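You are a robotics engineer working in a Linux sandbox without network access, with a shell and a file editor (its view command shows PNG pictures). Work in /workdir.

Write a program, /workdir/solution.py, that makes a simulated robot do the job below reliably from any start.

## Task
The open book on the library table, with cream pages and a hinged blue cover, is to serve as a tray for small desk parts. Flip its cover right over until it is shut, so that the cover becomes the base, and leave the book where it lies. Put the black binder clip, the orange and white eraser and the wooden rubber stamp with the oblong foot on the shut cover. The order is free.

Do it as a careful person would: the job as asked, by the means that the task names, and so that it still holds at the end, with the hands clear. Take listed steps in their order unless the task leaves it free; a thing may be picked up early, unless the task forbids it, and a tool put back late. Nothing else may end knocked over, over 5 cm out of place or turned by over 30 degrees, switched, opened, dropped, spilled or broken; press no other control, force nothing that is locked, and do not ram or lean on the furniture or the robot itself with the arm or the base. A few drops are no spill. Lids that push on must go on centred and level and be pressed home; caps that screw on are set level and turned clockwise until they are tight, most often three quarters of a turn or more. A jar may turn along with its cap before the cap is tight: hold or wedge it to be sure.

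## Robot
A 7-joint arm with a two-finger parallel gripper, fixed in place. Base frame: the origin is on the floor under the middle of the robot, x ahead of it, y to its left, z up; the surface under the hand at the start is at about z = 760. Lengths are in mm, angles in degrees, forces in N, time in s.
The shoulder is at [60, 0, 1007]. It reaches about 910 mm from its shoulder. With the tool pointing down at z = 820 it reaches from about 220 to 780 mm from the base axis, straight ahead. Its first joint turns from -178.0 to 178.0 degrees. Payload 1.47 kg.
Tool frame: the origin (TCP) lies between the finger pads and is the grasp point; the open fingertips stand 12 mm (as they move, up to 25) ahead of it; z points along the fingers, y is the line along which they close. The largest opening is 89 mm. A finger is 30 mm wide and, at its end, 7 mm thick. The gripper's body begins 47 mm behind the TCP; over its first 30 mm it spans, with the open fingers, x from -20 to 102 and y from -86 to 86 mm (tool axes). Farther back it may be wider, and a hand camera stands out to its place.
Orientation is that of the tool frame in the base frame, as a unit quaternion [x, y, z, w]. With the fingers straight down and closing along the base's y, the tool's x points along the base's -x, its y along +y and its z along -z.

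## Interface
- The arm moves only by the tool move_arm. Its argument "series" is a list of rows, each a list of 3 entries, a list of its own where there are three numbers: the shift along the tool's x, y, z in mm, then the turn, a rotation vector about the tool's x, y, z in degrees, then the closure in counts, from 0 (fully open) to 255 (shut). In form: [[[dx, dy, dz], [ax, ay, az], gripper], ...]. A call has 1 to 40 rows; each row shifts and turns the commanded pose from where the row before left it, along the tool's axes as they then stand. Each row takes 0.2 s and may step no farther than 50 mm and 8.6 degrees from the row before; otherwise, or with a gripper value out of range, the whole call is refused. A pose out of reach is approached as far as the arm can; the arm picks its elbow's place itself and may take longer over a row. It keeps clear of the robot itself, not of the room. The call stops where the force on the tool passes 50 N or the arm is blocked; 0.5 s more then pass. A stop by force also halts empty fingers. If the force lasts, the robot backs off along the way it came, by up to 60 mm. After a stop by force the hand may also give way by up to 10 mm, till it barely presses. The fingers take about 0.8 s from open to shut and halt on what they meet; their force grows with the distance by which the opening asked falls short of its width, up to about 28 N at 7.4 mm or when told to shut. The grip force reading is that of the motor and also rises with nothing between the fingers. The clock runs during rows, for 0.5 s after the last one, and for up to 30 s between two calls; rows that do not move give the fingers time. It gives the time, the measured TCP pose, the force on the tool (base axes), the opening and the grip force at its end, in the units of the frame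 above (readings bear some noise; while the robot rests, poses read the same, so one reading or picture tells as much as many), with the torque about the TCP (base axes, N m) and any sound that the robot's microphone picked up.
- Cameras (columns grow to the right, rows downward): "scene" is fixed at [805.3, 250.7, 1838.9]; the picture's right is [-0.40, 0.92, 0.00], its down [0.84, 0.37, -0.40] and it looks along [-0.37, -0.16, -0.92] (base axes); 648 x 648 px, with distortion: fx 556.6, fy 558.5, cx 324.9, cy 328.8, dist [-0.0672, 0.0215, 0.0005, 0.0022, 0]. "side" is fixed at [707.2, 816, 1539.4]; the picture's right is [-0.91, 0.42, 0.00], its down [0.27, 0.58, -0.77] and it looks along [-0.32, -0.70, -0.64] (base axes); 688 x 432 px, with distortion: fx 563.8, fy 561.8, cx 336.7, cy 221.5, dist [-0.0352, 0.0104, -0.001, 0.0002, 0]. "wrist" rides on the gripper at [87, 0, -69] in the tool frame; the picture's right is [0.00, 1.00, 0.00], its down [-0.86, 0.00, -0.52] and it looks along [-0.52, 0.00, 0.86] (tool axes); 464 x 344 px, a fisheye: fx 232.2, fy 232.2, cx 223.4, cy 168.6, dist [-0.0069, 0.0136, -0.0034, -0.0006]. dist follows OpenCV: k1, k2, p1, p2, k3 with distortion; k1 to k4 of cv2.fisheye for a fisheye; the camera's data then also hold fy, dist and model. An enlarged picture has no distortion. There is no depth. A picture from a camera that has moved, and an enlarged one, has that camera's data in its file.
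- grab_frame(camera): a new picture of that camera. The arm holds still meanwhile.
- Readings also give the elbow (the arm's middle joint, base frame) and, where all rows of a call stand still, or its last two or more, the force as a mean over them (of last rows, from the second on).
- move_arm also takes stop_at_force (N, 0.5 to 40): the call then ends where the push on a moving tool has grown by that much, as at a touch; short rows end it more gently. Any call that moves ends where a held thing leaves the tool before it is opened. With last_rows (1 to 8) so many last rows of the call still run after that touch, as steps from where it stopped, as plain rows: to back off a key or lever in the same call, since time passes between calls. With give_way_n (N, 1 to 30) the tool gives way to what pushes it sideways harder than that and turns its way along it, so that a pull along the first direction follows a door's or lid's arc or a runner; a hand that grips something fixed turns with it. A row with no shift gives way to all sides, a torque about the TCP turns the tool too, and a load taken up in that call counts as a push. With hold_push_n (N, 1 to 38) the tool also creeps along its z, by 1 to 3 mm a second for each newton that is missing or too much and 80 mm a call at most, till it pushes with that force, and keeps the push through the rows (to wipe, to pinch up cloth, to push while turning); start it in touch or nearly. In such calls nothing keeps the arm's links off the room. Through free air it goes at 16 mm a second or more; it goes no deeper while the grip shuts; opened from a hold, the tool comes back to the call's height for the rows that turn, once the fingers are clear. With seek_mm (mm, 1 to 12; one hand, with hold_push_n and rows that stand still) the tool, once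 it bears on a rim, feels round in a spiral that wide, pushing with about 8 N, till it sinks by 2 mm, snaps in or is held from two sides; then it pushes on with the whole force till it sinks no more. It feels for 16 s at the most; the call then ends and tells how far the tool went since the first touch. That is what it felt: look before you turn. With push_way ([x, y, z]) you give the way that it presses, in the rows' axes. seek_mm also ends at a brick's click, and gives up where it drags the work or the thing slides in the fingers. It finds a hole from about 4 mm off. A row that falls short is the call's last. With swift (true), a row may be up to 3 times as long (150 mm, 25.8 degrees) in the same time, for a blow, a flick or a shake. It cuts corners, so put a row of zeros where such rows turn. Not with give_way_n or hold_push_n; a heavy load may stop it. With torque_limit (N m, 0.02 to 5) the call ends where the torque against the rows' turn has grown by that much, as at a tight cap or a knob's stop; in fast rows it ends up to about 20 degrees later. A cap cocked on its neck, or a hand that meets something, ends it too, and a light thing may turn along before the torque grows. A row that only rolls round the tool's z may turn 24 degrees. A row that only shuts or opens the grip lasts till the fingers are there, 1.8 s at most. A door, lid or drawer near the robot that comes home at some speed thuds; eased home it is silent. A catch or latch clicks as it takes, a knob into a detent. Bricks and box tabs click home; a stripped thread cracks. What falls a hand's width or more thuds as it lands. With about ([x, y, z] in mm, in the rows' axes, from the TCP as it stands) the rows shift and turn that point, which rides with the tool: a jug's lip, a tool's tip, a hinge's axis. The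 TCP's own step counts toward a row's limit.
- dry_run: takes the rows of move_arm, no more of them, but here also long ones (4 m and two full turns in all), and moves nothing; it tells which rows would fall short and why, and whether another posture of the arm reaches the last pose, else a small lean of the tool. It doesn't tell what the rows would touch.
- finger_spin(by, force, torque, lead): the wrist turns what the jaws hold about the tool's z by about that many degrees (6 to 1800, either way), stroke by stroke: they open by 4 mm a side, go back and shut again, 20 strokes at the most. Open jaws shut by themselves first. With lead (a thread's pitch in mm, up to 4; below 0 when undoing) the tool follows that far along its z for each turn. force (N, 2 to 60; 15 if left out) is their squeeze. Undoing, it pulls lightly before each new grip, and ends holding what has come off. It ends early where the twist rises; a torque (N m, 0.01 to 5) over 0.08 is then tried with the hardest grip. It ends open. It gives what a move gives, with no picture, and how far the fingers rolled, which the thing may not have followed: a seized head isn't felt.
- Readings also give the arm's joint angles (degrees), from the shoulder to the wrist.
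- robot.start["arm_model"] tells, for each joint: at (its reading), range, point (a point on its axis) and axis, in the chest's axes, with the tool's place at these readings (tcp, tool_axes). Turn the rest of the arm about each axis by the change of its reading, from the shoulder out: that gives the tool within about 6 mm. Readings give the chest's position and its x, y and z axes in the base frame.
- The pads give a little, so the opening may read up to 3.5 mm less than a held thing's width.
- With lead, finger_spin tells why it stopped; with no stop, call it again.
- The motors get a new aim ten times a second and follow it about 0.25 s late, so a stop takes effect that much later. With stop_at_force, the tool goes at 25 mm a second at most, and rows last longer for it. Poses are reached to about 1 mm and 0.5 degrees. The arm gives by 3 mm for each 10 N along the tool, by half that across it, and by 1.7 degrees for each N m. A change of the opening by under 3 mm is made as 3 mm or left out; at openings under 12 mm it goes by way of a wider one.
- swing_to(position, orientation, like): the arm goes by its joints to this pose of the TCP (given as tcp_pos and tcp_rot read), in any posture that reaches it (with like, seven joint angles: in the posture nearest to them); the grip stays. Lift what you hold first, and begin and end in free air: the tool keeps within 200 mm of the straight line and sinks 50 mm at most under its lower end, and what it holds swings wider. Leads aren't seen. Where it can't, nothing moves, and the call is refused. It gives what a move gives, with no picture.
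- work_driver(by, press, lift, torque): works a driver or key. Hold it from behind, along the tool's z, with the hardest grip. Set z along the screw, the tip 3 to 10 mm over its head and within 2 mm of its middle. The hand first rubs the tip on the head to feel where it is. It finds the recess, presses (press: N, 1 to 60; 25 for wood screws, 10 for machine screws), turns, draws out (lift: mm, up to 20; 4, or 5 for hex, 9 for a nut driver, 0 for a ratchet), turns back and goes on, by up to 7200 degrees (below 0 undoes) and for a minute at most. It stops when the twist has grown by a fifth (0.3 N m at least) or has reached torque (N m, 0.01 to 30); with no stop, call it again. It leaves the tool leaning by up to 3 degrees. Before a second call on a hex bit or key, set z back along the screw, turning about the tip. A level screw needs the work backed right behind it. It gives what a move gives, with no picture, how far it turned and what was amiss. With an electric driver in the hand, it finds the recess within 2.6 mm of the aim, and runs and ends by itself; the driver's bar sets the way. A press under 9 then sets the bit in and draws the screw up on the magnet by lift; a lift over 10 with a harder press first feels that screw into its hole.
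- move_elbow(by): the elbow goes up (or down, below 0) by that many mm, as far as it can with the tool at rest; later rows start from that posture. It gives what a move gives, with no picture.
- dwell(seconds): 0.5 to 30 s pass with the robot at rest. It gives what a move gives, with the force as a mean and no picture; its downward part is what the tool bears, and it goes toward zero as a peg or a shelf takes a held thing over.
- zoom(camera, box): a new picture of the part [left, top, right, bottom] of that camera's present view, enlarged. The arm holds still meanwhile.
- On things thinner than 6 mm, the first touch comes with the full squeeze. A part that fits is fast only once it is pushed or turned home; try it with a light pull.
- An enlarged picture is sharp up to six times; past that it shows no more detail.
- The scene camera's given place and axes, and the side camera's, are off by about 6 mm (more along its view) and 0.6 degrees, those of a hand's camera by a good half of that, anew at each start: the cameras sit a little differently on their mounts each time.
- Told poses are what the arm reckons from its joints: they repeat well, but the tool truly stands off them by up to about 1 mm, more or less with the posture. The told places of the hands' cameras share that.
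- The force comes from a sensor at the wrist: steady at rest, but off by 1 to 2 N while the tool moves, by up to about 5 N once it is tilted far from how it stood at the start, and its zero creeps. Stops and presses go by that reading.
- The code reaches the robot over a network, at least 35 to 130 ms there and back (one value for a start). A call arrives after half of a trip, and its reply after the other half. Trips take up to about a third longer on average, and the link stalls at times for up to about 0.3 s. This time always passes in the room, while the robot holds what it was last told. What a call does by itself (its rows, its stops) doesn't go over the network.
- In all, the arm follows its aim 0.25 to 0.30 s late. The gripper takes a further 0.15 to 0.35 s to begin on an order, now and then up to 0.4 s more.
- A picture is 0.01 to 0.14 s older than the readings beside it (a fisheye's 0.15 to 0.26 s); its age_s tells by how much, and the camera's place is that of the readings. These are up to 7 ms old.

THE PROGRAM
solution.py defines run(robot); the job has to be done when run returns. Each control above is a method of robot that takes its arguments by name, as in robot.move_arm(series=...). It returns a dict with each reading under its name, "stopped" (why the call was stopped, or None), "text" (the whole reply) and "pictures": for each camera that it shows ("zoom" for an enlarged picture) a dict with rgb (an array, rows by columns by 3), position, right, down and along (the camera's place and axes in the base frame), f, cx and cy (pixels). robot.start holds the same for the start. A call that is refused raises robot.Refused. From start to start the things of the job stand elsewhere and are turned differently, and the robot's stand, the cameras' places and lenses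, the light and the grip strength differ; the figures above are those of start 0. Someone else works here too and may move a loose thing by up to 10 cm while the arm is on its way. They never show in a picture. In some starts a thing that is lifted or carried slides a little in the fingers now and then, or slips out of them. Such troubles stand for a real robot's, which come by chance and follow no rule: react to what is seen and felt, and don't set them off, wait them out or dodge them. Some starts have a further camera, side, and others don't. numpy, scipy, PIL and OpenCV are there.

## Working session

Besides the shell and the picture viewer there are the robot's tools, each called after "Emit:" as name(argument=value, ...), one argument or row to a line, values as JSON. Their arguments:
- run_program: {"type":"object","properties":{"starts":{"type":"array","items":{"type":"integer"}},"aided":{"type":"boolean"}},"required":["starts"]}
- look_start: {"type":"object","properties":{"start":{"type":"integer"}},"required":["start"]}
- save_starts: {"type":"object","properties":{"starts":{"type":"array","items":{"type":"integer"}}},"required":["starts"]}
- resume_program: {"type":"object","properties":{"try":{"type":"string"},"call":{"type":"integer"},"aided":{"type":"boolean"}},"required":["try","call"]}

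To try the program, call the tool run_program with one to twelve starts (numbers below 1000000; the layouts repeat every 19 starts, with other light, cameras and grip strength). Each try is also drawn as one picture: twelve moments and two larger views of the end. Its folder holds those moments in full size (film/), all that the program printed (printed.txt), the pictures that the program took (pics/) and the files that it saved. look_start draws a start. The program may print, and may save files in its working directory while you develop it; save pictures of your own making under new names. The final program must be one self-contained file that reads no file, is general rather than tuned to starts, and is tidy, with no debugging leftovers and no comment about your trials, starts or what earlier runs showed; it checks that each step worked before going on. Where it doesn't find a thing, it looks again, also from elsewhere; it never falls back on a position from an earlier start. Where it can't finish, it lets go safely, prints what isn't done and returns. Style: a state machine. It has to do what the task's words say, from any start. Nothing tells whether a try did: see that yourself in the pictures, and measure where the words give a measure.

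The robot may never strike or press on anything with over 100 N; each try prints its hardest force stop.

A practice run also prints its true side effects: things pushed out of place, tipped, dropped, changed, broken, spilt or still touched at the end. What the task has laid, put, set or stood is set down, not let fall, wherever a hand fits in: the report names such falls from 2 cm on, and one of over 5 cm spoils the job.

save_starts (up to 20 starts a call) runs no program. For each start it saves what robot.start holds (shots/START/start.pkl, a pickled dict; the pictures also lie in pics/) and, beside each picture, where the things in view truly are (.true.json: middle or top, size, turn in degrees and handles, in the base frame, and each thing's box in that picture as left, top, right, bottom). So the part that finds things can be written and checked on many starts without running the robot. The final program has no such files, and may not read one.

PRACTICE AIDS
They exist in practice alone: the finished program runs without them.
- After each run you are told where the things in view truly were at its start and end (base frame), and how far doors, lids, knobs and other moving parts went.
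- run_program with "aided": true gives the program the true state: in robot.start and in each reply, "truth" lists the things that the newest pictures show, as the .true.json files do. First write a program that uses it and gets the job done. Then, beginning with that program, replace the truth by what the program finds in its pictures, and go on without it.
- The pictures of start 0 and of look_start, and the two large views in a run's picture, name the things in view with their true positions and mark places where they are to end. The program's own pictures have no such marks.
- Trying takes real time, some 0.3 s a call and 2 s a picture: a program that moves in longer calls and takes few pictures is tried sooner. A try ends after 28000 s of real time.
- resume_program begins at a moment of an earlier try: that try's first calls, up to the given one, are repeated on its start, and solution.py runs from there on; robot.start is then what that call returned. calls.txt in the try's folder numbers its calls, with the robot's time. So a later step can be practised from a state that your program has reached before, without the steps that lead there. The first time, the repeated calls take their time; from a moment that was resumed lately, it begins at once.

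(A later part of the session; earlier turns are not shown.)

```bash
cd /workdir && ls && cat dev/build.sh && wc -l src/*.py && cat src/a_head.py src/b_parts.py
```

```text
dev
pics
runs
shots
solution.py
src
start0
#!/bin/sh
cd /workdir; cat src/[a-z]_*.py "$@" > solution.py; python -c "import ast;ast.parse(open('solution.py').read())" && wc -l solution.py
  109 src/a_head.py
   79 src/b_parts.py
  405 src/c_see.py
   83 src/d_hand.py
  228 src/e_plan.py
  117 src/f_robot.py
  328 src/g_job.py
 1349 total
"""Shut the cover of the open book, then set the eraser, the binder clip and the rubber stamp on it.

The cover is caged by its fore-edge between the fingers and carried over its hinge. The parts are
found by fitting their shapes to the colours in the pictures, gripped under the hand's camera and
lowered onto the cover until they touch. Job, at the end of this file, is the state machine.
Lengths are in mm, angles in degrees, forces in N.
"""
from collections import Counter
from dataclasses import dataclass
from enum import Enum, auto
from functools import cached_property, lru_cache
from itertools import combinations, product

import cv2
import numpy as np
from scipy.optimize import least_squares
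from scipy.spatial.transform import Rotation

UP = np.array([0.0, 0.0, 1.0])
TABLE_Z = 760.0
SHOULDER = np.array([60.0, 0.0, 1007.0])
CAMERA_IN_TOOL = np.array([87.0, 0.0, -69.0])
WIDE_OPEN = 89.0
HALF_W, HALF_L = 67.5, 100.0        # half the width and half the length of the cover


# ---------------------------------------------------------------- geometry

def unit(v):
    return np.asarray(v, float) / np.linalg.norm(v)


def turn(axis, degrees):
    return Rotation.from_rotvec(unit(axis) * degrees, degrees=True).as_matrix()


def frame(z, x):
    """Axes (as columns) with this z, and with x as near to the given one as it can be."""
    z = unit(z)
    y = unit(np.cross(z, x))
    return np.column_stack([np.cross(y, z), y, z])


def angle_between(a, b):
    return np.degrees(np.arccos(np.clip(unit(a) @ unit(b), -1, 1)))


def shortest_turn(a, b):
    """The smallest rotation that takes direction a to direction b."""
    axis = np.cross(a, b)
    if np.linalg.norm(axis) < 1e-6:
        axis = [1.0, 0.0, 0.0]
    return turn(axis, angle_between(a, b))


def ramp(x, zero, one):
    return np.clip((x - zero) / (one - zero), 0, 1)


def corners(xs, ys, zs):
    return np.array(list(product(xs, ys, zs)), float)


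def turned_profile(*radius_height):
    """Points on a body of revolution about z."""
    angles = np.radians(np.arange(0, 360, 20))
    return np.array([(r * np.cos(a), r * np.sin(a), z) for r, z in radius_height for a in angles])


@dataclass
class Pose:
    """A place and its axes (as columns), in the base frame."""
    pos: np.ndarray
    rot: np.ndarray

    @property
    def z(self):
        return self.rot[:, 2]

    def apply(self, points):
        return np.asarray(points, float) @ self.rot.T + self.pos

    def local(self, points):
        return (np.asarray(points, float) - self.pos) @ self.rot

    def shifted(self, by):
        return Pose(self.pos + by, self.rot)

    def nudged(self, change):
        """Moved in its own axes by change[:3] and turned by change[3:] (hundredths of a radian)."""
        return self @ Pose(change[:3], Rotation.from_rotvec(change[3:] / 100).as_matrix())

    def degrees_from(self, other):
        return np.degrees(np.arccos(np.clip((np.sum(self.rot * other.rot) - 1) / 2, -1, 1)))

    def inverse(self):
        return Pose(-self.pos @ self.rot, self.rot.T)

    def __matmul__(self, other):
        return Pose(self.apply(other.pos), self.rot @ other.rot)


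def level(point):
    return Pose(np.asarray(point, float), np.eye(3))


TABLE = level([0, 0, TABLE_Z])


# ---------------------------------------------------------------- the parts

@dataclass
class Grip:
    """Where the pads meet a part (in the part's frame), the line they close along, and its width."""
    point: tuple
    axis: tuple
    width: float
    cost: float = 0.0


@dataclass(eq=False)
class Part:
    """A part in its own frame: it stands the right way up on z = 0, with its long side along x."""
    name: str
    pieces: list        # (colour, corner points) of each convex piece
    wires: list         # points along each thin wire
    rests: dict         # name -> (the part's direction that points up, the next rest toward "upright")
    grips: list
    slot: float         # its place along the cover, from the middle toward the lower end

    @cached_property
    def points(self):
        return np.vstack([p for _, p in self.pieces] + self.wires)

    @cached_property
    def middle(self):
        return (self.points.min(0) + self.points.max(0)) / 2

    def resting(self, rest, surface, x, y, yaw):
        """Its pose when it rests on the surface with its middle over (x, y) of that surface."""
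        rot = turn(UP, yaw) @ shortest_turn(self.rests[rest][0], UP)
        middle = rot @ self.middle
        height = -(self.points @ rot[2]).min()
        return surface @ Pose(np.array([x - middle[0], y - middle[1], height]), rot)


def clip_section(*x_height):
    return np.array([(x, y, z) for x, z in x_height for y in (-16, 16)], float)


CLIP_WIRE = np.array([(-3, 12, 6), (1, 5.5, 6), (22, 6.5, 2), (26, 3, 1),
                      (26, -3, 1), (22, -6.5, 2), (1, -5.5, 6), (-3, -12, 6)], float)
ERASER = Part(
    "eraser",
    pieces=[("orange", corners((-29.5, 9), (-11, 11), (0, 12))),
            ("white", corners((9, 31), (-10.5, 10.5), (0.5, 11.5))),
            ("white", corners((-31, -29.5), (-10.5, 10.5), (0.5, 11.5)))],
    wires=[],
    rests={"upright": ((0, 0, 1), None),
           "left side": ((0, 1, 0), "upright"), "right side": ((0, -1, 0), "upright"),
           "sleeve end": ((1, 0, 0), "upright"), "bare end": ((-1, 0, 0), "upright")},
    grips=[Grip((0, 0, 6), (0, 1, 0), 22), Grip((0, 0, 6), (1, 0, 0), 62, cost=14)],
    slot=52.0)
CLIP = Part(
    "binder clip",
    pieces=[("black", clip_section((-26.5, 0), (-24.5, 16), (-3.5, 7), (-3.5, 4)))],
    wires=[CLIP_WIRE],
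    rests={"upright": ((0, 0, 1), None),
           "back": ((0.993, 0, -0.122), "upright"),
           "left end": ((0, 1, 0), "back"), "right end": ((0, -1, 0), "back")},
    grips=[Grip((-15, 0, 7), (0, 1, 0), 32), Grip((-18, 0, 7), (0.122, 0, 0.993), 16, cost=20)],
    slot=-52.0)
STAMP = Part(
    "rubber stamp",
    pieces=[("wood", np.vstack([corners((-31, 31), (-13, 13), (4, 15.5)),
                                corners((-29, 29), (-15, 15), (4, 15.5)),
                                corners((-29, 29), (-13, 13), (3, 17))])),
            ("wood", turned_profile((8.7, 17), (7.3, 33))),
            ("wood", turned_profile((7.3, 33), (13, 50), (15.7, 58), (15.5, 65), (13, 70.5), (0, 78))),
            ("red", corners((-29, 29), (-13, 13), (0, 3)))],
    wires=[],
    rests={"upright": ((0, 0, 1), None),
           "long side": ((0, 1, 0.02), "upright"), "short side": ((0.954, 0, -0.3), "upright")},
    grips=[Grip((0, 0, 61), tuple(turn(UP, a)[:, 1]), 31, cost=abs(a) / 15) for a in range(-75, 91, 15)],
    slot=0.0)
PARTS = (ERASER, CLIP, STAMP)
```

```bash
cd /workdir && cat src/c_see.py
```

```text
# ---------------------------------------------------------------- seeing

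USUAL_TABLE_COLOUR = np.array([0.5, 0.56, 4.45])
GOOD_FIT, UPRIGHT_BONUS = 0.6, 40.0


def colour_features(rgb):
    """Redness, yellowness and brightness of each pixel, as logarithms."""
    log = np.log(cv2.GaussianBlur(rgb.astype(np.float32), (0, 0), 0.8) + 6)
    return np.dstack([log[..., 0] - log[..., 1], log[..., 1] - log[..., 2], log[..., 1]])


def table_colour(rgb):
    """The colour features of the wooden top, the reddest large area; None if too little of it shows."""
    pixels = colour_features(rgb)[::3, ::3].reshape(-1, 3)
    pixels = pixels[pixels[:, 2] > 3.7]
    if len(pixels) < 500:
        return None
    colour = np.median(pixels[pixels[:, 0] >= np.percentile(pixels[:, 0], 80)], axis=0)
    for _ in range(4):
        alike = (np.abs(pixels - colour) < (0.09, 0.15, 0.6)).all(1)
        if alike.mean() < 0.08:
            return None
        colour = np.median(pixels[alike], axis=0)
    return colour if colour[0] > 0.25 and colour[1] > 0.25 else None


def colour_map(features, colour):
    """How well each pixel (0 to 1) shows the colour; the features are relative to the table's."""
    red, yellow, bright = features[..., 0], features[..., 1], features[..., 2]
    tint = yellow - red
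    if colour == "table":
        tests = [ramp(red, -0.2, -0.1), ramp(red, 0.2, 0.1), ramp(tint, -0.25, -0.15), ramp(yellow, 0.3, 0.2)]
    elif colour == "orange":
        tests = [ramp(red, -0.05, 0.02), ramp(tint, -0.22, -0.14), ramp(red + 0.2 * bright + 0.2 * yellow, 0.06, 0.13)]
    elif colour == "white":
        tests = [ramp(red, -0.2, -0.35), ramp(red, -0.72, -0.62), ramp(yellow, -0.2, -0.38), ramp(bright, -0.2, 0.2)]
    elif colour == "black":
        grey = np.minimum(ramp(yellow, -0.05, -0.25), ramp(red + 0.25 * bright, -0.2, -0.36))
        tests = [ramp(bright, 0.0, -0.3), ramp(red, -0.7, -0.58), np.maximum(grey, ramp(bright, -0.75, -1.1))]
    elif colour == "wood":
        tests = [ramp(tint, 0.02, 0.1), ramp(red, -0.02, -0.1), ramp(red, -0.4, -0.32),
                 ramp(yellow, 0.4, 0.2), ramp(yellow, -0.28, -0.18)]
    elif colour == "red":
        tests = [ramp(red, 0.0, 0.15), ramp(tint, -0.15, -0.35)]
    elif colour == "cream":
        tests = [ramp(red, -0.2, -0.3), ramp(bright, 0.35, 0.6), ramp(yellow, 0.1, -0.05), ramp(tint, -0.08, 0.0)]
    elif colour == "brown":
        tests = [ramp(red, -0.14, -0.22), ramp(red, -0.46, -0.38), ramp(bright, 0.6, 0.4),
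                 ramp(bright, -0.7, -0.4), ramp(tint, -0.06, 0.0)]
    elif colour == "cover":
        tests = [ramp(red, -0.45, -0.7), ramp(tint, -0.17, -0.07), ramp(yellow, -0.4, -0.6)]
    else:
        tests = [ramp(red, -0.45, -0.6), ramp(tint, -0.1, -0.2)]
    return np.minimum.reduce(tests).astype(np.float32)


class View:
    """A picture with its camera. Pixels that show the robot's own hand count as unseen."""

    def __init__(self, picture, table, hand=(), mount_error=np.zeros(6)):
        self.picture = picture
        axes = np.column_stack([picture["right"], picture["down"], picture["along"]])
        self.told = Pose(np.array(picture["position"], float), axes)
        self.camera = self.told.nudged(mount_error)
        self.eye = self.camera.pos
        self.features = (colour_features(picture["rgb"]) - table).astype(np.float32)
        self.seen = np.ones(self.features.shape[:2], np.float32)
        for piece in hand:
            cv2.fillConvexPoly(self.seen, cv2.convexHull(self.project(piece).astype(np.int32)), 0)
        if picture.get("model") == "fisheye":
            self.seen[cv2.erode(picture["rgb"].max(2), np.ones((5, 5))) < 3] = 0

    def project(self, points):
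        """Pixels (column, row) of points in the base frame."""
        pic = self.picture
        c = self.camera.local(points)
        k = pic.get("dist")
        if pic.get("model") == "fisheye":
            r = np.hypot(c[..., 0], c[..., 1]) + 1e-9
            t = np.arctan2(r, c[..., 2])
            gain = t * (1 + k[0] * t**2 + k[1] * t**4 + k[2] * t**6 + k[3] * t**8) / r
            x, y = c[..., 0] * gain, c[..., 1] * gain
        else:
            depth = np.maximum(c[..., 2], 5.0)
            x, y = c[..., 0] / depth, c[..., 1] / depth
            if k is not None:
                r2 = np.minimum(x * x + y * y, 2.0)
                gain = 1 + k[0] * r2 + k[1] * r2**2 + k[4] * r2**3
                x, y = (x * gain + 2 * k[2] * x * y + k[3] * (r2 + 2 * x * x),
                        y * gain + k[2] * (r2 + 2 * y * y) + 2 * k[3] * x * y)
        return np.stack([pic["cx"] + pic["f"] * x, pic["cy"] + pic.get("fy", pic["f"]) * y], -1)

    def box_around(self, points):
        """The part of the picture that holds the points, or None if they lie outside it."""
        pixels = self.project(points)
        size = self.seen.shape[::-1]
        low, high = np.clip(pixels.min(0), 0, size), np.clip(pixels.max(0), 0, size)
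        return [int(v) for v in (*low, *high)] if (high - low).min() > 20 else None

    def sample(self, points):
        """Colour features at a grid of points, and whether each is seen."""
        pixels = self.project(points).astype(np.float32)
        return (cv2.remap(self.features, pixels, None, cv2.INTER_LINEAR),
                cv2.remap(self.seen, pixels, None, cv2.INTER_NEAREST))


class Sheet:
    """What a view shows on a square of a plane, redrawn at so many mm a pixel."""

    def __init__(self, view, plane, radius, scale):
        self.view, self.plane, self.scale, self.half = view, plane, scale, int(radius / scale)
        steps = np.arange(-self.half, self.half + 1) * scale
        x, y = np.meshgrid(steps, steps)
        self.points = plane.apply(np.dstack([x, y, np.zeros_like(x)]))
        self.features, self.seen = view.sample(self.points)
        self.eye = plane.local(view.eye)

    def colour(self, name):
        return colour_map(self.features, name) * self.seen

    def pixels(self, points):
        """Where the camera's rays through these points cross the sheet."""
        rays = self.plane.local(points) - self.eye
        return (self.eye[:2] - rays[:, :2] * (self.eye[2] / rays[:, 2:])) / self.scale + self.half


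def fill(image, pixels, value):
    cv2.fillConvexPoly(image, cv2.convexHull(np.rint(pixels * 8).astype(np.int32)), value, shift=3)


def meet(eye, point, surface, height=0.0):
    """Where the ray from the eye through the point passes at this height over the surface."""
    a, b = surface.local(eye), surface.local(point)
    return surface.apply(a + (b - a) * (a[2] - height) / (a[2] - b[2]))


# A cover's frame has its origin in the middle of the face that is up, x from the hinge to the
# fore-edge and z up. The patterns list (colour, x range, y range, weight) in that frame.
OPEN_PATTERN = [("cream", (-HALF_W, HALF_W), (-HALF_L, HALF_L), 0.6),
                ("cream", (-3 * HALF_W, -HALF_W), (-HALF_L, -15), 0.3),
                ("brown", (-3 * HALF_W, -HALF_W), (15, HALF_L), 0.1),
                ("cream", (-3 * HALF_W, -HALF_W), (15, HALF_L), -0.3),
                ("cream", (HALF_W + 5, HALF_W + 25), (-HALF_L, HALF_L), -0.15),
                ("cream", (-3 * HALF_W, HALF_W), (-HALF_L - 25, -HALF_L - 5), -0.15),
                ("cream", (-HALF_W, HALF_W), (HALF_L + 5, HALF_L + 25), -0.15)]
SHUT_PATTERN = [("cover", (-HALF_W, HALF_W), (-HALF_L, HALF_L), 1.6),
                ("cover", (-HALF_W - 15, HALF_W + 15), (-HALF_L - 15, HALF_L + 15), -0.86)]


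def match_cover(view, pattern, planes, radius):
    """The best place and turn of the pattern on any of the planes, as (score, pose)."""
    scale, half = 5.0, 50
    best = (-1.0, None)
    for plane in planes:
        sheet = Sheet(view, plane, radius + half * scale, scale)
        maps = {colour: sheet.colour(colour) for colour, *_ in pattern}
        for yaw in range(0, 360, 8):
            rot = turn(UP, yaw)
            kernels = {colour: np.zeros((2 * half + 1,) * 2, np.float32) for colour in maps}
            for colour, xs, ys, weight in pattern:
                area = np.zeros_like(kernels[colour])
                fill(area, (corners(xs, ys, [0]) @ rot.T)[:, :2] / scale + half, 1)
                kernels[colour] += area * weight / area.sum()
            score = sum(cv2.matchTemplate(maps[c], kernels[c], cv2.TM_CCORR) for c in maps)
            _, top, _, (col, row) = cv2.minMaxLoc(score)
            if top > best[0]:
                best = (top, Pose(sheet.points[row + half, col + half], plane.rot @ rot))
    return best


def fit_cover(view, colour, guess):
    """Fit the cover's outline to the edges of the colour; returns (share of edge found, pose)."""
    t = np.linspace(-0.9, 0.9, 25)
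    one, zero = np.ones_like(t), np.zeros_like(t)
    outline = np.vstack([np.column_stack(side) for s in (-1, 1) for side in
                         ((s * HALF_W * one, t * HALF_L, zero), (t * HALF_W, s * HALF_L * one, zero))])
    outward = np.vstack([np.column_stack(side) for s in (-1, 1) for side in
                         ((s * one, zero, zero), (zero, s * one, zero))])

    def misses(change, pose, edge, which):
        pose = pose.nudged(change)
        eye, rays = pose.local(view.eye), (edge - view.eye) @ pose.rot
        on_cover = eye - rays * (eye[2] / rays[:, 2:])
        return np.r_[((on_cover - outline[which]) * outward[which]).sum(1), 0.01 * change]

    pose = guess
    for reach in (25, 15, 8, 4, 3):
        steps = np.arange(-reach - 3, reach + 3, 0.25)
        points = pose.apply(outline[:, None] + steps[None, :, None] * outward[:, None])
        features, seen = view.sample(points)
        inside = colour_map(features, colour)
        drop = cv2.filter2D(inside, -1, np.array([[1] * 6 + [0] + [-1] * 6], np.float32) / 6)
        drop *= cv2.erode(seen, np.ones((1, 15))) * (np.abs(steps) <= reach)
        at = (drop * (1 - 0.3 * np.abs(steps) / reach)).argmax(1)
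        which = np.flatnonzero(drop[np.arange(len(at)), at] > 0.4)
        if len(which) < 20:
            return 0.0, guess
        edge = points[which, at[which]]
        result = least_squares(misses, np.zeros(6), loss="cauchy", f_scale=reach / 8, args=(pose, edge, which))
        pose = pose.nudged(result.x)
    return (np.abs(result.fun[:-6]) < 1.2).sum() / len(outline), pose


def find_cover(view, near, radius):
    """The book's cover round a point, roughly: (pose, whether it is shut), or None."""
    planes = [level([*near[:2], TABLE_Z + height]) for height in range(30, 151, 30)]
    score, pose, shut = max(((*match_cover(view, pattern, planes, radius), pattern is SHUT_PATTERN)
                             for pattern in (OPEN_PATTERN, SHUT_PATTERN)), key=lambda match: match[0])
    return (pose, shut) if score > 0.5 else None


def edge_in_place(view, cover):
    """Whether the open cover's fore-edge shows where it is expected: cream inside, and not outside."""
    shares = []
    for offsets in (np.linspace(-25, -8, 6), np.linspace(8, 25, 6)):
        features, seen = view.sample(cover.apply(corners(HALF_W + offsets, np.linspace(-80, 80, 17), [0]))[None])
        shares.append((colour_map(features, "cream") * seen).sum() / (seen.sum() + 1))
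    return shares[0] - shares[1] > 0.4


def find_tin(view, cover):
    """Middle of the top and radius of the round tin that shows under the shut book, or None."""
    sheet = Sheet(view, level(cover.pos - 35 * UP), 170, 2.0)
    book = np.zeros(sheet.seen.shape, np.uint8)
    fill(book, sheet.pixels(cover.apply(corners((-HALF_W, HALF_W), (-HALF_L, HALF_L), (0, -26)))), 1)
    near = np.ones((7, 7))
    tin = cv2.morphologyEx((sheet.colour("tin") > 0.5) * (1 - book), cv2.MORPH_OPEN, np.ones((3, 3)))
    beside_table = cv2.dilate((sheet.colour("table") > 0.5).astype(np.uint8), near)
    rim = sheet.points[(tin - cv2.erode(tin, np.ones((3, 3)))) * beside_table > cv2.dilate(book, near)]
    if len(rim) < 40:
        return None
    result = least_squares(lambda c: np.r_[np.linalg.norm(rim[:, :2] - c[:2], axis=1) - c[2], c[2] - 100],
                           [*cover.pos[:2], 100.0], loss="soft_l1")
    if np.median(np.abs(result.fun)) > 3:
        return None
    return np.r_[result.x[:2], rim[0, 2]], result.x[2]


@dataclass
class Sighting:
    """A part's fitted pose. Gain (mm2) compares fits in one view; quality (0 to 1) judges a fit."""
    part: Part
    rest: str
    surface: Pose
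    pose: Pose
    gain: float
    quality: float

    @property
    def middle(self):
        return self.pose.apply(self.part.middle)


class Silhouette:
    """Compares a part's outline, in any pose, with the colours that a view shows round a point."""

    def __init__(self, view, part, point, radius, scale):
        self.part = part
        sight = point - view.eye
        self.sheet = Sheet(view, Pose(point, frame(sight, np.cross(sight, [0.6, 0.8, 0.1]))), radius, scale)
        self.colours = sorted({colour for colour, _ in part.pieces})
        self.maps = [self.sheet.colour(colour) for colour in self.colours]
        self.votes = [2 * m - 0.8 * self.sheet.seen for m in self.maps]
        bright = np.ascontiguousarray(self.sheet.features[..., 2])
        disc = cv2.getStructuringElement(cv2.MORPH_ELLIPSE, (2 * int(2 / scale) + 3,) * 2)
        thin = cv2.morphologyEx(bright, cv2.MORPH_CLOSE, disc) - cv2.morphologyEx(bright, cv2.MORPH_OPEN, disc)
        self.votes.append(((2 * ramp(thin, 0.1, 0.4) - 0.6) * self.sheet.seen).astype(np.float32))

    def draw(self, pose):
        """An image that holds, for each pixel, the number of the vote map that it takes (from 1)."""
        image = np.zeros(self.sheet.seen.shape, np.uint8)
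        eye = pose.local(self.sheet.view.eye)
        for points in self.part.wires:
            pixels = np.rint(self.sheet.pixels(pose.apply(points)) * 8).astype(np.int32)
            cv2.polylines(image, [pixels], False, len(self.votes), max(1, int(1.6 / self.sheet.scale)), shift=3)
        for colour, points in sorted(self.part.pieces, key=lambda p: -np.linalg.norm(p[1].mean(0) - eye)):
            fill(image, self.sheet.pixels(pose.apply(points)), self.colours.index(colour) + 1)
        return image

    def gain(self, pose):
        image = self.draw(pose)
        return float(sum(v[image == k + 1].sum() for k, v in enumerate(self.votes))) * self.sheet.scale**2

    def best_shift(self, pose):
        """The gain at the best shift of the outline within the sheet, and where the middle then shows."""
        image = self.draw(pose)
        x, y, w, h = cv2.boundingRect(image)
        image = image[y:y + h, x:x + w]
        gains = sum(cv2.matchTemplate(v, (image == k + 1).astype(np.float32), cv2.TM_CCORR)
                    for k, v in enumerate(self.votes) if (image == k + 1).any())
        _, top, _, (col, row) = cv2.minMaxLoc(gains)
        middle = self.sheet.pixels(pose.apply([self.part.middle]))[0] + (col - x, row - y)
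        return top, self.sheet.plane.apply(np.r_[(middle - self.sheet.half) * self.sheet.scale, 0])

    def filled(self, pose):
        """The share of the outline, as far as it is seen, that shows the right colours."""
        image = self.draw(pose)
        hit = sum(m[image == k + 1].sum() for k, m in enumerate(self.maps))
        return float(hit / (self.sheet.seen[(image > 0) & (image <= len(self.maps))].sum() + 1))

    def quality(self, pose):
        """Overlap of the outline with the patch of its colours; unseen pixels count half."""
        image = self.draw(pose)
        body = (image > 0) & (image <= len(self.maps))
        hit = self.filled(pose) * self.sheet.seen[body].sum()
        main = self.maps[self.colours.index(self.part.pieces[0][0])]
        disc = np.ones((2 * int(2 / self.sheet.scale) + 1,) * 2)
        solid = cv2.morphologyEx((main > 0.5).astype(np.uint8), cv2.MORPH_OPEN, disc)
        _, patches = cv2.connectedComponents(solid | body)
        spill = main[np.isin(patches, np.unique(patches[body])) & (image == 0)].sum()
        return float(hit / ((0.5 + 0.5 * self.sheet.seen[body]).sum() + spill + 1))


def climb(score, start, steps, rounds):
    """Pattern search for the highest score."""
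    best, top = np.array(start, float), score(start)
    for change in np.array(steps) / 2.0 ** np.arange(rounds)[:, None]:
        for _ in range(8):
            before = top
            for move in np.vstack([np.diag(change), -np.diag(change)]):
                value = score(best + move)
                if value > top:
                    best, top = best + move, value
            if top == before:
                break
    return best, top


def fit_part(view, part, surface, near, rests, radius=75.0, scale=0.5):
    """Sightings of the part near a point on the surface, one for each way of resting, the best first."""
    coarse = Silhouette(view, part, near, radius, max(scale, 1.25))
    x, y, _ = surface.local(near)
    guesses = []
    for rest in rests:
        shifts = []
        for yaw in range(0, 360, 15):
            pose = part.resting(rest, surface, x, y, yaw)
            gain, shown = coarse.best_shift(pose)
            middle = meet(view.eye, shown, surface, surface.local(pose.apply(part.middle))[2])
            shifts.append((gain, yaw, middle))
        shifts.sort(key=lambda s: -s[0])
        other_way = next(s for s in shifts if abs((s[1] - shifts[0][1] + 180) % 360 - 180) > 50)
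        guesses += [(rest, *shifts[0][1:]), (rest, *other_way[1:])]
    fine = Silhouette(view, part, near, radius, scale)
    found = {}
    for rest, yaw, middle in guesses:
        state, gain = climb(lambda s: fine.gain(part.resting(rest, surface, *s)),
                            [*surface.local(middle)[:2], yaw], (2.0, 2.0, 6.0), 3)
        if rest not in found or gain > found[rest].gain:
            pose = part.resting(rest, surface, *state)
            found[rest] = Sighting(part, rest, surface, pose, gain, fine.quality(pose))
    return sorted(found.values(), key=lambda s: -s.gain)


def spot_part(view, part, surface, rests, centre, radius, count=4):
    """Likely sightings of the part within the radius of a point, the best first."""
    plane = Pose(meet(centre + surface.z, centre, surface, 10.0), surface.rot)
    sheet = Sheet(view, plane, radius, 2.5)
    colour = sheet.colour(part.pieces[0][0])
    blobs = cv2.GaussianBlur(colour, (0, 0), 3.5) - 1.5 * cv2.GaussianBlur(colour, (0, 0), 14)
    blobs[np.linalg.norm((sheet.points - SHOULDER)[..., :2], axis=2) > 900] = 0
    found = []
    for _ in range(count):
        _, top, _, (col, row) = cv2.minMaxLoc(blobs)
        if top < 0.08:
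            break
        cv2.circle(blobs, (col, row), 18, 0, -1)
        fits = fit_part(view, part, surface, sheet.points[row, col], rests, scale=1.25)
        found.append(fits[0])
    return sorted(found, key=lambda s: -s.quality)


def part_on_cover(view, part, cover):
    """The part's sighting on the shut cover, or None."""
    rests = list(part.rests)
    for rough in spot_part(view, part, cover, rests, cover.pos, 125, count=3):
        fits = fit_part(view, part, cover, rough.middle, rests, 65)
        best = max(fits, key=lambda fit: fit.gain + UPRIGHT_BONUS * (fit.rest == "upright"))
        if best.quality > GOOD_FIT and (np.abs(cover.local(best.middle)[:2]) < (HALF_W - 6, HALF_L - 6)).all():
            return best
    return None


def fit_mount(shots):
    """The error of the hand camera's told place, from (view, fitted cover) pairs of one cover.

    Returns that error, the cover's pose, and the largest disagreement (mm) that is left.
    """
    outline = corners((-HALF_W, HALF_W), (-HALF_L, HALF_L), [0])
    measured = [view.camera.local(cover.apply(outline)) for view, cover in shots]
    first = shots[0][1]

    def misses(x):
        points = first.nudged(x[6:]).apply(outline)
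        across = []
        for (view, _), seen in zip(shots, measured):
            expected = view.told.nudged(x[:6]).local(points)
            across.append(expected[:, :2] - seen[:, :2] * expected[:, 2:] / seen[:, 2:])
        return np.r_[np.ravel(across), x[:3] / 6, x[3:6] / 0.8]

    result = least_squares(misses, np.zeros(12))
    return result.x[:6], first.nudged(result.x[6:]), np.abs(result.fun[:-6]).max()
```

```bash
cd /workdir && cat src/d_hand.py src/e_plan.py
```

```text
# ---------------------------------------------------------------- the hand and its reach

WRIST_BEHIND_TCP, WRIST_OFFSET, ARM_STRETCH, ROLL_LIMIT = 247.0, 76.0, 636.0, 140.0


def fingertip(opening):
    """How far the fingertips stand ahead of the TCP; the fingers swing on links 55 mm long."""
    return np.sqrt(55.0**2 - (opening / 2 - 9) ** 2) - 30


def hand_pieces(opening):
    """Convex pieces of the hand in the tool's frame: fingers, knuckles and body."""
    tip, inner = fingertip(opening), opening / 2
    pieces = [np.vstack([corners((-20, 30), (-52, 52), [-47]), corners((-38, 38), (-52, 52), [-150])])]
    for s in (-1, 1):
        pieces.append(np.vstack([corners((-15, 15), (s * inner, s * (inner + 7)), [tip]),
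                                 corners((-15, 15), (s * inner, s * (inner + 14)), (tip - 11, tip - 45))]))
        pieces.append(np.vstack([corners((-14, 14), (s * inner, s * (inner + 17)), [tip - 38]),
                                 corners((-12, 12), [s * (54 + 0.37 * opening)], [-42 - 0.3 * opening]),
                                 corners((-12, 12), (s * inner / 2, s * 52), [-60])]))
    return pieces


def cloud(pieces, spacing=14.0):
    """Points all over convex pieces: their corners, and one more for each cell that they fill."""
    filling = np.array([a + t * (b - a) for piece in pieces for a, b in combinations(piece, 2)
                        for t in (0.25, 0.5, 0.75)])
    _, first = np.unique(np.floor(filling / spacing), axis=0, return_index=True)
    return np.vstack(pieces + [filling[first]])


@lru_cache
def hand_points(opening):
    """The whole hand, with its camera and the box on its other side, as points in the tool's frame."""
    camera = np.array([(x, y, z) for x, z in ((30, -110), (76, -78), (98, -66), (110, -88)) for y in (-14, 14)])
    return cloud(hand_pieces(opening) + [camera, corners((-55, -30), (-20, 20), (-84, -120))])


def outward(point):
    return unit((point - SHOULDER) * (1, 1, 0))


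def aimed(pos, z, roll=0.0):
    """The tool pose that points along z; at a roll of 0 the last joint is mid-range."""
    return Pose(pos, turn(z, roll) @ frame(z, outward(pos - WRIST_BEHIND_TCP * unit(z))))


def roll_of(tool):
    x, y, _ = tool.rot[:, 0] @ frame(tool.z, outward(tool.pos - WRIST_BEHIND_TCP * tool.z))
    return np.degrees(np.arctan2(y, x))


def overreach(tool):
    """How much (mm) the arm would have to stretch past its length; below 0 within reach."""
    wrist = tool.pos - WRIST_BEHIND_TCP * tool.z - SHOULDER
    along = wrist @ tool.z
    return np.hypot(along, np.linalg.norm(wrist - along * tool.z) - WRIST_OFFSET) - ARM_STRETCH


def reachable(*tools):
    return all(overreach(t) <= 0 and abs(roll_of(t)) <= ROLL_LIMIT for t in tools)


def between(start, goal, count):
    """Evenly spaced tool poses from start to goal; the last joint never passes its stop."""
    first, last = roll_of(start), roll_of(goal)
    return [aimed(start.pos + t * (goal.pos - start.pos), start.z + t * (goal.z - start.z),
                  first + t * (last - first)) for t in np.linspace(0, 1, count + 1)]


def viewpoint(target, distance, lean=12.0, sideways=0.0, roll=0.0):
    """A tool pose whose camera has the target in clear view; it leans out farther if it has to."""
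    out = outward(target)
    for tilt in np.arange(lean, 70, 4):
        z = turn(out, sideways) @ turn(np.cross(out, UP), tilt) @ -UP
        rot = turn(z, roll) @ frame(z, out)
        sight = rot @ turn((0, 1, 0), -17) @ UP
        tool = Pose(target - sight * distance - rot @ CAMERA_IN_TOOL, rot)
        if overreach(tool) < -10:
            break
    return tool


# ---------------------------------------------------------------- planning

@dataclass
class Block:
    """An obstacle: a box, grown sideways by a radius."""
    pose: Pose
    half: np.ndarray
    radius: float = 0.0

    @classmethod
    def around(cls, pose, points):
        low, high = points.min(0), points.max(0)
        return cls(pose @ level((low + high) / 2), (high - low) / 2)

    def gaps(self, points):
        """Distance of each point from the block; below 0 inside it."""
        q = np.abs(self.pose.local(points)) - self.half
        side = np.hypot(*np.maximum(q[:, :2], 0).T) + np.minimum(q[:, :2].max(1), 0) - self.radius
        return np.hypot(np.maximum(side, 0), np.maximum(q[:, 2], 0)) + np.minimum(np.maximum(side, q[:, 2]), 0)


FLAT_THINGS = Block(TABLE, np.array([2000.0, 2000.0, 15.0]))


def clearance(points, blocks):
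    return min((block.gaps(points).min() for block in blocks), default=np.inf)


class Tabletop:
    """A map of the table from a fixed camera: where it is bare, and how far its edge is."""

    def __init__(self, view):
        self.sheet = Sheet(view, TABLE.shifted(SHOULDER * (1, 1, 0)), 1200, 10.0)
        wood = cv2.morphologyEx((self.sheet.colour("table") > 0.5).astype(np.uint8), cv2.MORPH_OPEN, np.ones((5, 5)))
        top = np.zeros_like(wood)
        if wood.any():
            fill(top, np.argwhere(wood)[:, ::-1], 1)
        self.inland = cv2.distanceTransform(top, cv2.DIST_L2, 5) * self.sheet.scale
        self.cluttered = cv2.dilate(top & (1 - wood), np.ones((5, 5)))

    def risk(self, point):
        """How unwise it is to carry a thing there: high up, near the edge or over other things."""
        col, row = (self.sheet.plane.local(point)[:2] / self.sheet.scale + self.sheet.half).astype(int)
        return 3 + 6 * int(self.cluttered[row, col]) + (point[2] - TABLE_Z) * np.exp(-self.inland[row, col] / 90)


def plan_route(start, goal, shape, blocks, margin=25.0, tabletop=None):
    """Tool poses from start to goal that keep the shape (points in the tool's frame) off the blocks.

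    With a map of the table, the route is one for carrying: it stays low and bends away from the edge.
    """
    blocks = blocks + [FLAT_THINGS]
    length = np.linalg.norm((goal.pos - start.pos)[:2])
    turning = max(start.degrees_from(goal), abs(roll_of(goal) - roll_of(start)))
    straight = between(start, goal, int(max(length / 30, turning / 12)) + 2)
    share = np.linspace(0, 1, len(straight))
    ends = [clearance(tool.apply(shape), blocks) for tool in (start, goal)]
    needs = np.minimum(margin, np.minimum(ends[0] + 0.4 * share * length, ends[1] + 0.4 * (1 - share) * length)) - 2
    sideways = np.cross(goal.pos - start.pos, UP) / max(length, 1.0)
    best = (np.inf, None)
    for bend in (0, -0.1, 0.1, -0.2, 0.2, -0.3, 0.3):
        path = [tool.shifted(sideways * 4 * bend * length * t * (1 - t)) for tool, t in zip(straight, share)]
        heights = []
        for tool, need in zip(path, needs):
            points = tool.apply(shape) - tool.pos[2] * UP
            height = min(start.pos[2], goal.pos[2]) if tabletop else tool.pos[2]
            while clearance(points + height * UP, blocks) < need:
                height += 8
            heights.append(height)
        heights[0], heights[-1] = start.pos[2], goal.pos[2]
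        heights = np.max(heights - 1.5 * length * np.abs(share[:, None] - share), axis=1)
        path = [tool.shifted((height - tool.pos[2]) * UP) for tool, height in zip(path, heights)]
        cost = 1000 * max(0.0, *map(overreach, path))
        if not tabletop and cost == 0:
            return path + [goal]
        if tabletop:
            cost += sum(tabletop.risk(b.pos) * np.linalg.norm(b.pos - a.pos) for a, b in zip(path, path[1:]))
        best = min(best, (cost, path), key=lambda option: option[0])
    return best[1] + [goal]


CAGE_OPENING, CAGE_DEPTH = 44.0, 18.0


def plan_flip(cover):
    """Tool poses that cage the open cover's fore-edge and carry it over: (before, arc, after), or None.

    The edge rides on the lower finger, passes to the other one at the top, and slides off at the end.
    """
    free = cover.rot[:, 0]
    for lean, shift, sign in product((12, 24, 36), (0, -25, -50), (1, -1)):
        hinge_line = cover.rot[:, 1] * np.sign(cover.rot[:, 1] @ outward(cover.pos))
        hinge = cover.pos - HALF_W * free + shift * hinge_line
        across = unit(np.cross(hinge_line, UP))
        across *= -np.sign(across @ free)
        normal = np.cross(across, hinge_line)
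        normal *= np.sign(normal[2])

        def radial(angle):
            return np.cos(np.radians(angle)) * across + np.sin(np.radians(angle)) * normal

        def caging(angle):
            tilt = np.interp(angle, (6, 183), (-62, 55))
            closing = radial(tilt)
            z = np.cos(np.radians(lean)) * radial(tilt - 90) + np.sin(np.radians(lean)) * hinge_line
            offset = closing * np.clip((angle - 90) / 25, -1, 1) * CAGE_OPENING / 2
            pos = hinge + 2 * HALF_W * radial(angle) + offset - z * (fingertip(CAGE_OPENING) - CAGE_DEPTH)
            return Pose(pos, frame(z, sign * np.cross(closing, z)))

        opened = np.degrees(np.arctan2(free @ normal, free @ across)) % 360
        arc = [caging(angle) for angle in np.linspace(opened + 4.5, 9, 46)]
        before = arc[0].shifted(55 * free)
        after = arc[-1].shifted(40 * across - 5 * normal)
        if reachable(before.shifted(60 * UP), before, *arc, after, after.shifted(80 * UP)):
            return before, arc, after
    return None


@dataclass
class Transfer:
    """How to take a part and where to let it go; held is the part's pose in the tool's frame."""
    source: Sighting
    width: float
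    opening: float
    grip: Pose
    held: Pose
    release: Pose
    target: Sighting

    @property
    def hover(self):
        return self.grip.shifted(-90 * self.grip.z)


def lowest(tool, points, surface):
    """The height over the surface of the lowest of these points in the tool's frame."""
    return surface.local(tool.apply(points))[:, 2].min()


def grip_options(sighting, tool_now):
    """The ways to grip a part within reach, as (cost, grip, tool pose), the cheapest first."""
    up, options = sighting.surface.z, []
    for grip, sign in product(sighting.part.grips, (1, -1)):
        axis = sign * sighting.pose.rot @ grip.axis
        if abs(axis @ up) > 0.25:
            continue
        point, hand = sighting.pose.apply(grip.point), hand_points(grip.width)
        tips = hand[hand[:, 2] > 0]
        askew = [(0, 0)] + ([] if sighting.part is STAMP else list(product((0, -6, 6, -12, 12), (0, -20, 20)))[1:])
        for (lean, skew), pitch in product(askew, range(-60, 61, 5)):
            y = turn(up, skew) @ axis
            rot = turn(y, pitch) @ frame(-up, np.cross(y, -up)) @ turn((1, 0, 0), lean)
            tool = Pose(point + rot[:, 2] * (19 - fingertip(grip.width)), rot)
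            tool = tool.shifted(up * max(0.0, 1.5 - lowest(tool, tips, sighting.surface)))
            if reachable(tool, tool.shifted(45 * UP), tool.shifted(-90 * tool.z)):
                cost = grip.cost + 0.5 * abs(pitch) + 1.5 * abs(lean) + 2 * abs(skew) + 0.03 * abs(roll_of(tool))
                options.append((cost + 0.06 * tool.degrees_from(tool_now), grip, tool))
    return sorted(options, key=lambda option: option[0])


def crowding(tool, opening, surface, blocks):
    """A cost for how near the hand comes to things on its way in to this pose; infinite if it hits."""
    hand = hand_points(opening)
    if lowest(tool, hand[hand[:, 2] < -20], surface) < 12:
        return np.inf
    gap = clearance(np.vstack([tool.apply(hand) - back * tool.z for back in (0, 30, 60, 90)]), blocks)
    return np.inf if gap < 4 else 3 * max(0.0, 20 - gap)


def plan_transfer(sighting, targets, blocks_on, tool_now):
    """The cheapest way to bring a part to any of the (cost, sighting) targets, or None.

    blocks_on(surface) gives the obstacles for work on that surface.
    """
    at_source, at_target = blocks_on(sighting.surface), blocks_on(targets[0][1].surface)
    best, best_cost = None, np.inf
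    for cost, grip, tool in grip_options(sighting, tool_now):
        if cost + targets[0][0] >= best_cost:
            break
        openings = [min(WIDE_OPEN, grip.width + play) for play in (28, 16)]
        extra, opening = min((crowding(tool, o, sighting.surface, at_source) + 15 * k, o)
                             for k, o in enumerate(openings))
        held = tool.inverse() @ sighting.pose
        axis, point = held.rot @ grip.axis, held.apply(grip.point)
        rot = shortest_turn(axis, (0, np.sign(axis[1]), 0)) @ held.rot
        held = Pose(point * (1, 0, 1) - rot @ grip.point, rot)
        for target_cost, target in targets:
            total = cost + extra + target_cost
            if total >= best_cost:
                break
            up, release = target.surface.z, target.pose @ held.inverse()
            if release.z @ up > -0.4:
                continue
            drop = max(0.0, 1 - lowest(release, hand_points(grip.width), target.surface))
            release = release.shifted(drop * up)
            if drop < 10 and reachable(release, release.shifted(50 * up), release.shifted(-80 * release.z)):
                total += drop + 0.03 * abs(roll_of(release)) + 0.2 * angle_between(release.z, -up)
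                total += crowding(release, openings[1], target.surface, at_target)
                if total < best_cost:
                    best, best_cost = Transfer(sighting, grip.width, opening, tool, held, release, target), total
    return best


def plan_targets(sighting, cover, blocks_on):
    """Where the part may go next, as (cost, sighting), the cheapest first.

    An upright part goes onto the cover; a fallen one is turned toward upright where it lies.
    """
    part, options = sighting.part, []
    rest = part.rests[sighting.rest][1] or "upright"
    if sighting.rest == "upright" or sighting.surface is not TABLE:
        surface, outline = cover, np.array([HALF_W, HALF_L])
        slot = part.slot * -np.sign(cover.rot[2, 1])
        spots = [(0.3 * abs(x) + 0.3 * abs(y - slot) + 25 * abs(np.sin(np.radians(yaw))), x, y, yaw)
                 for x, y, yaw in product((0, -24, 24), range(-65, 66, 13), range(0, 360, 30))]
    else:
        surface, outline = TABLE, np.inf
        x, y, _ = TABLE.local(sighting.middle)
        spots = [(0.0, x, y, yaw) for yaw in range(0, 360, 15)]
    blocks, body = blocks_on(surface), cloud([points for _, points in part.pieces] + part.wires)
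    for cost, *spot in spots:
        pose = part.resting(rest, surface, *spot)
        gap = clearance(pose.apply(body), blocks)
        if gap > 6 and (np.abs(surface.local(pose.apply(part.points))[:, :2]) < outline - 14).all():
            options.append((cost + 2 * max(0.0, 18 - gap), Sighting(part, rest, surface, pose, 0.0, 0.0)))
    return sorted(options, key=lambda option: option[0])
```

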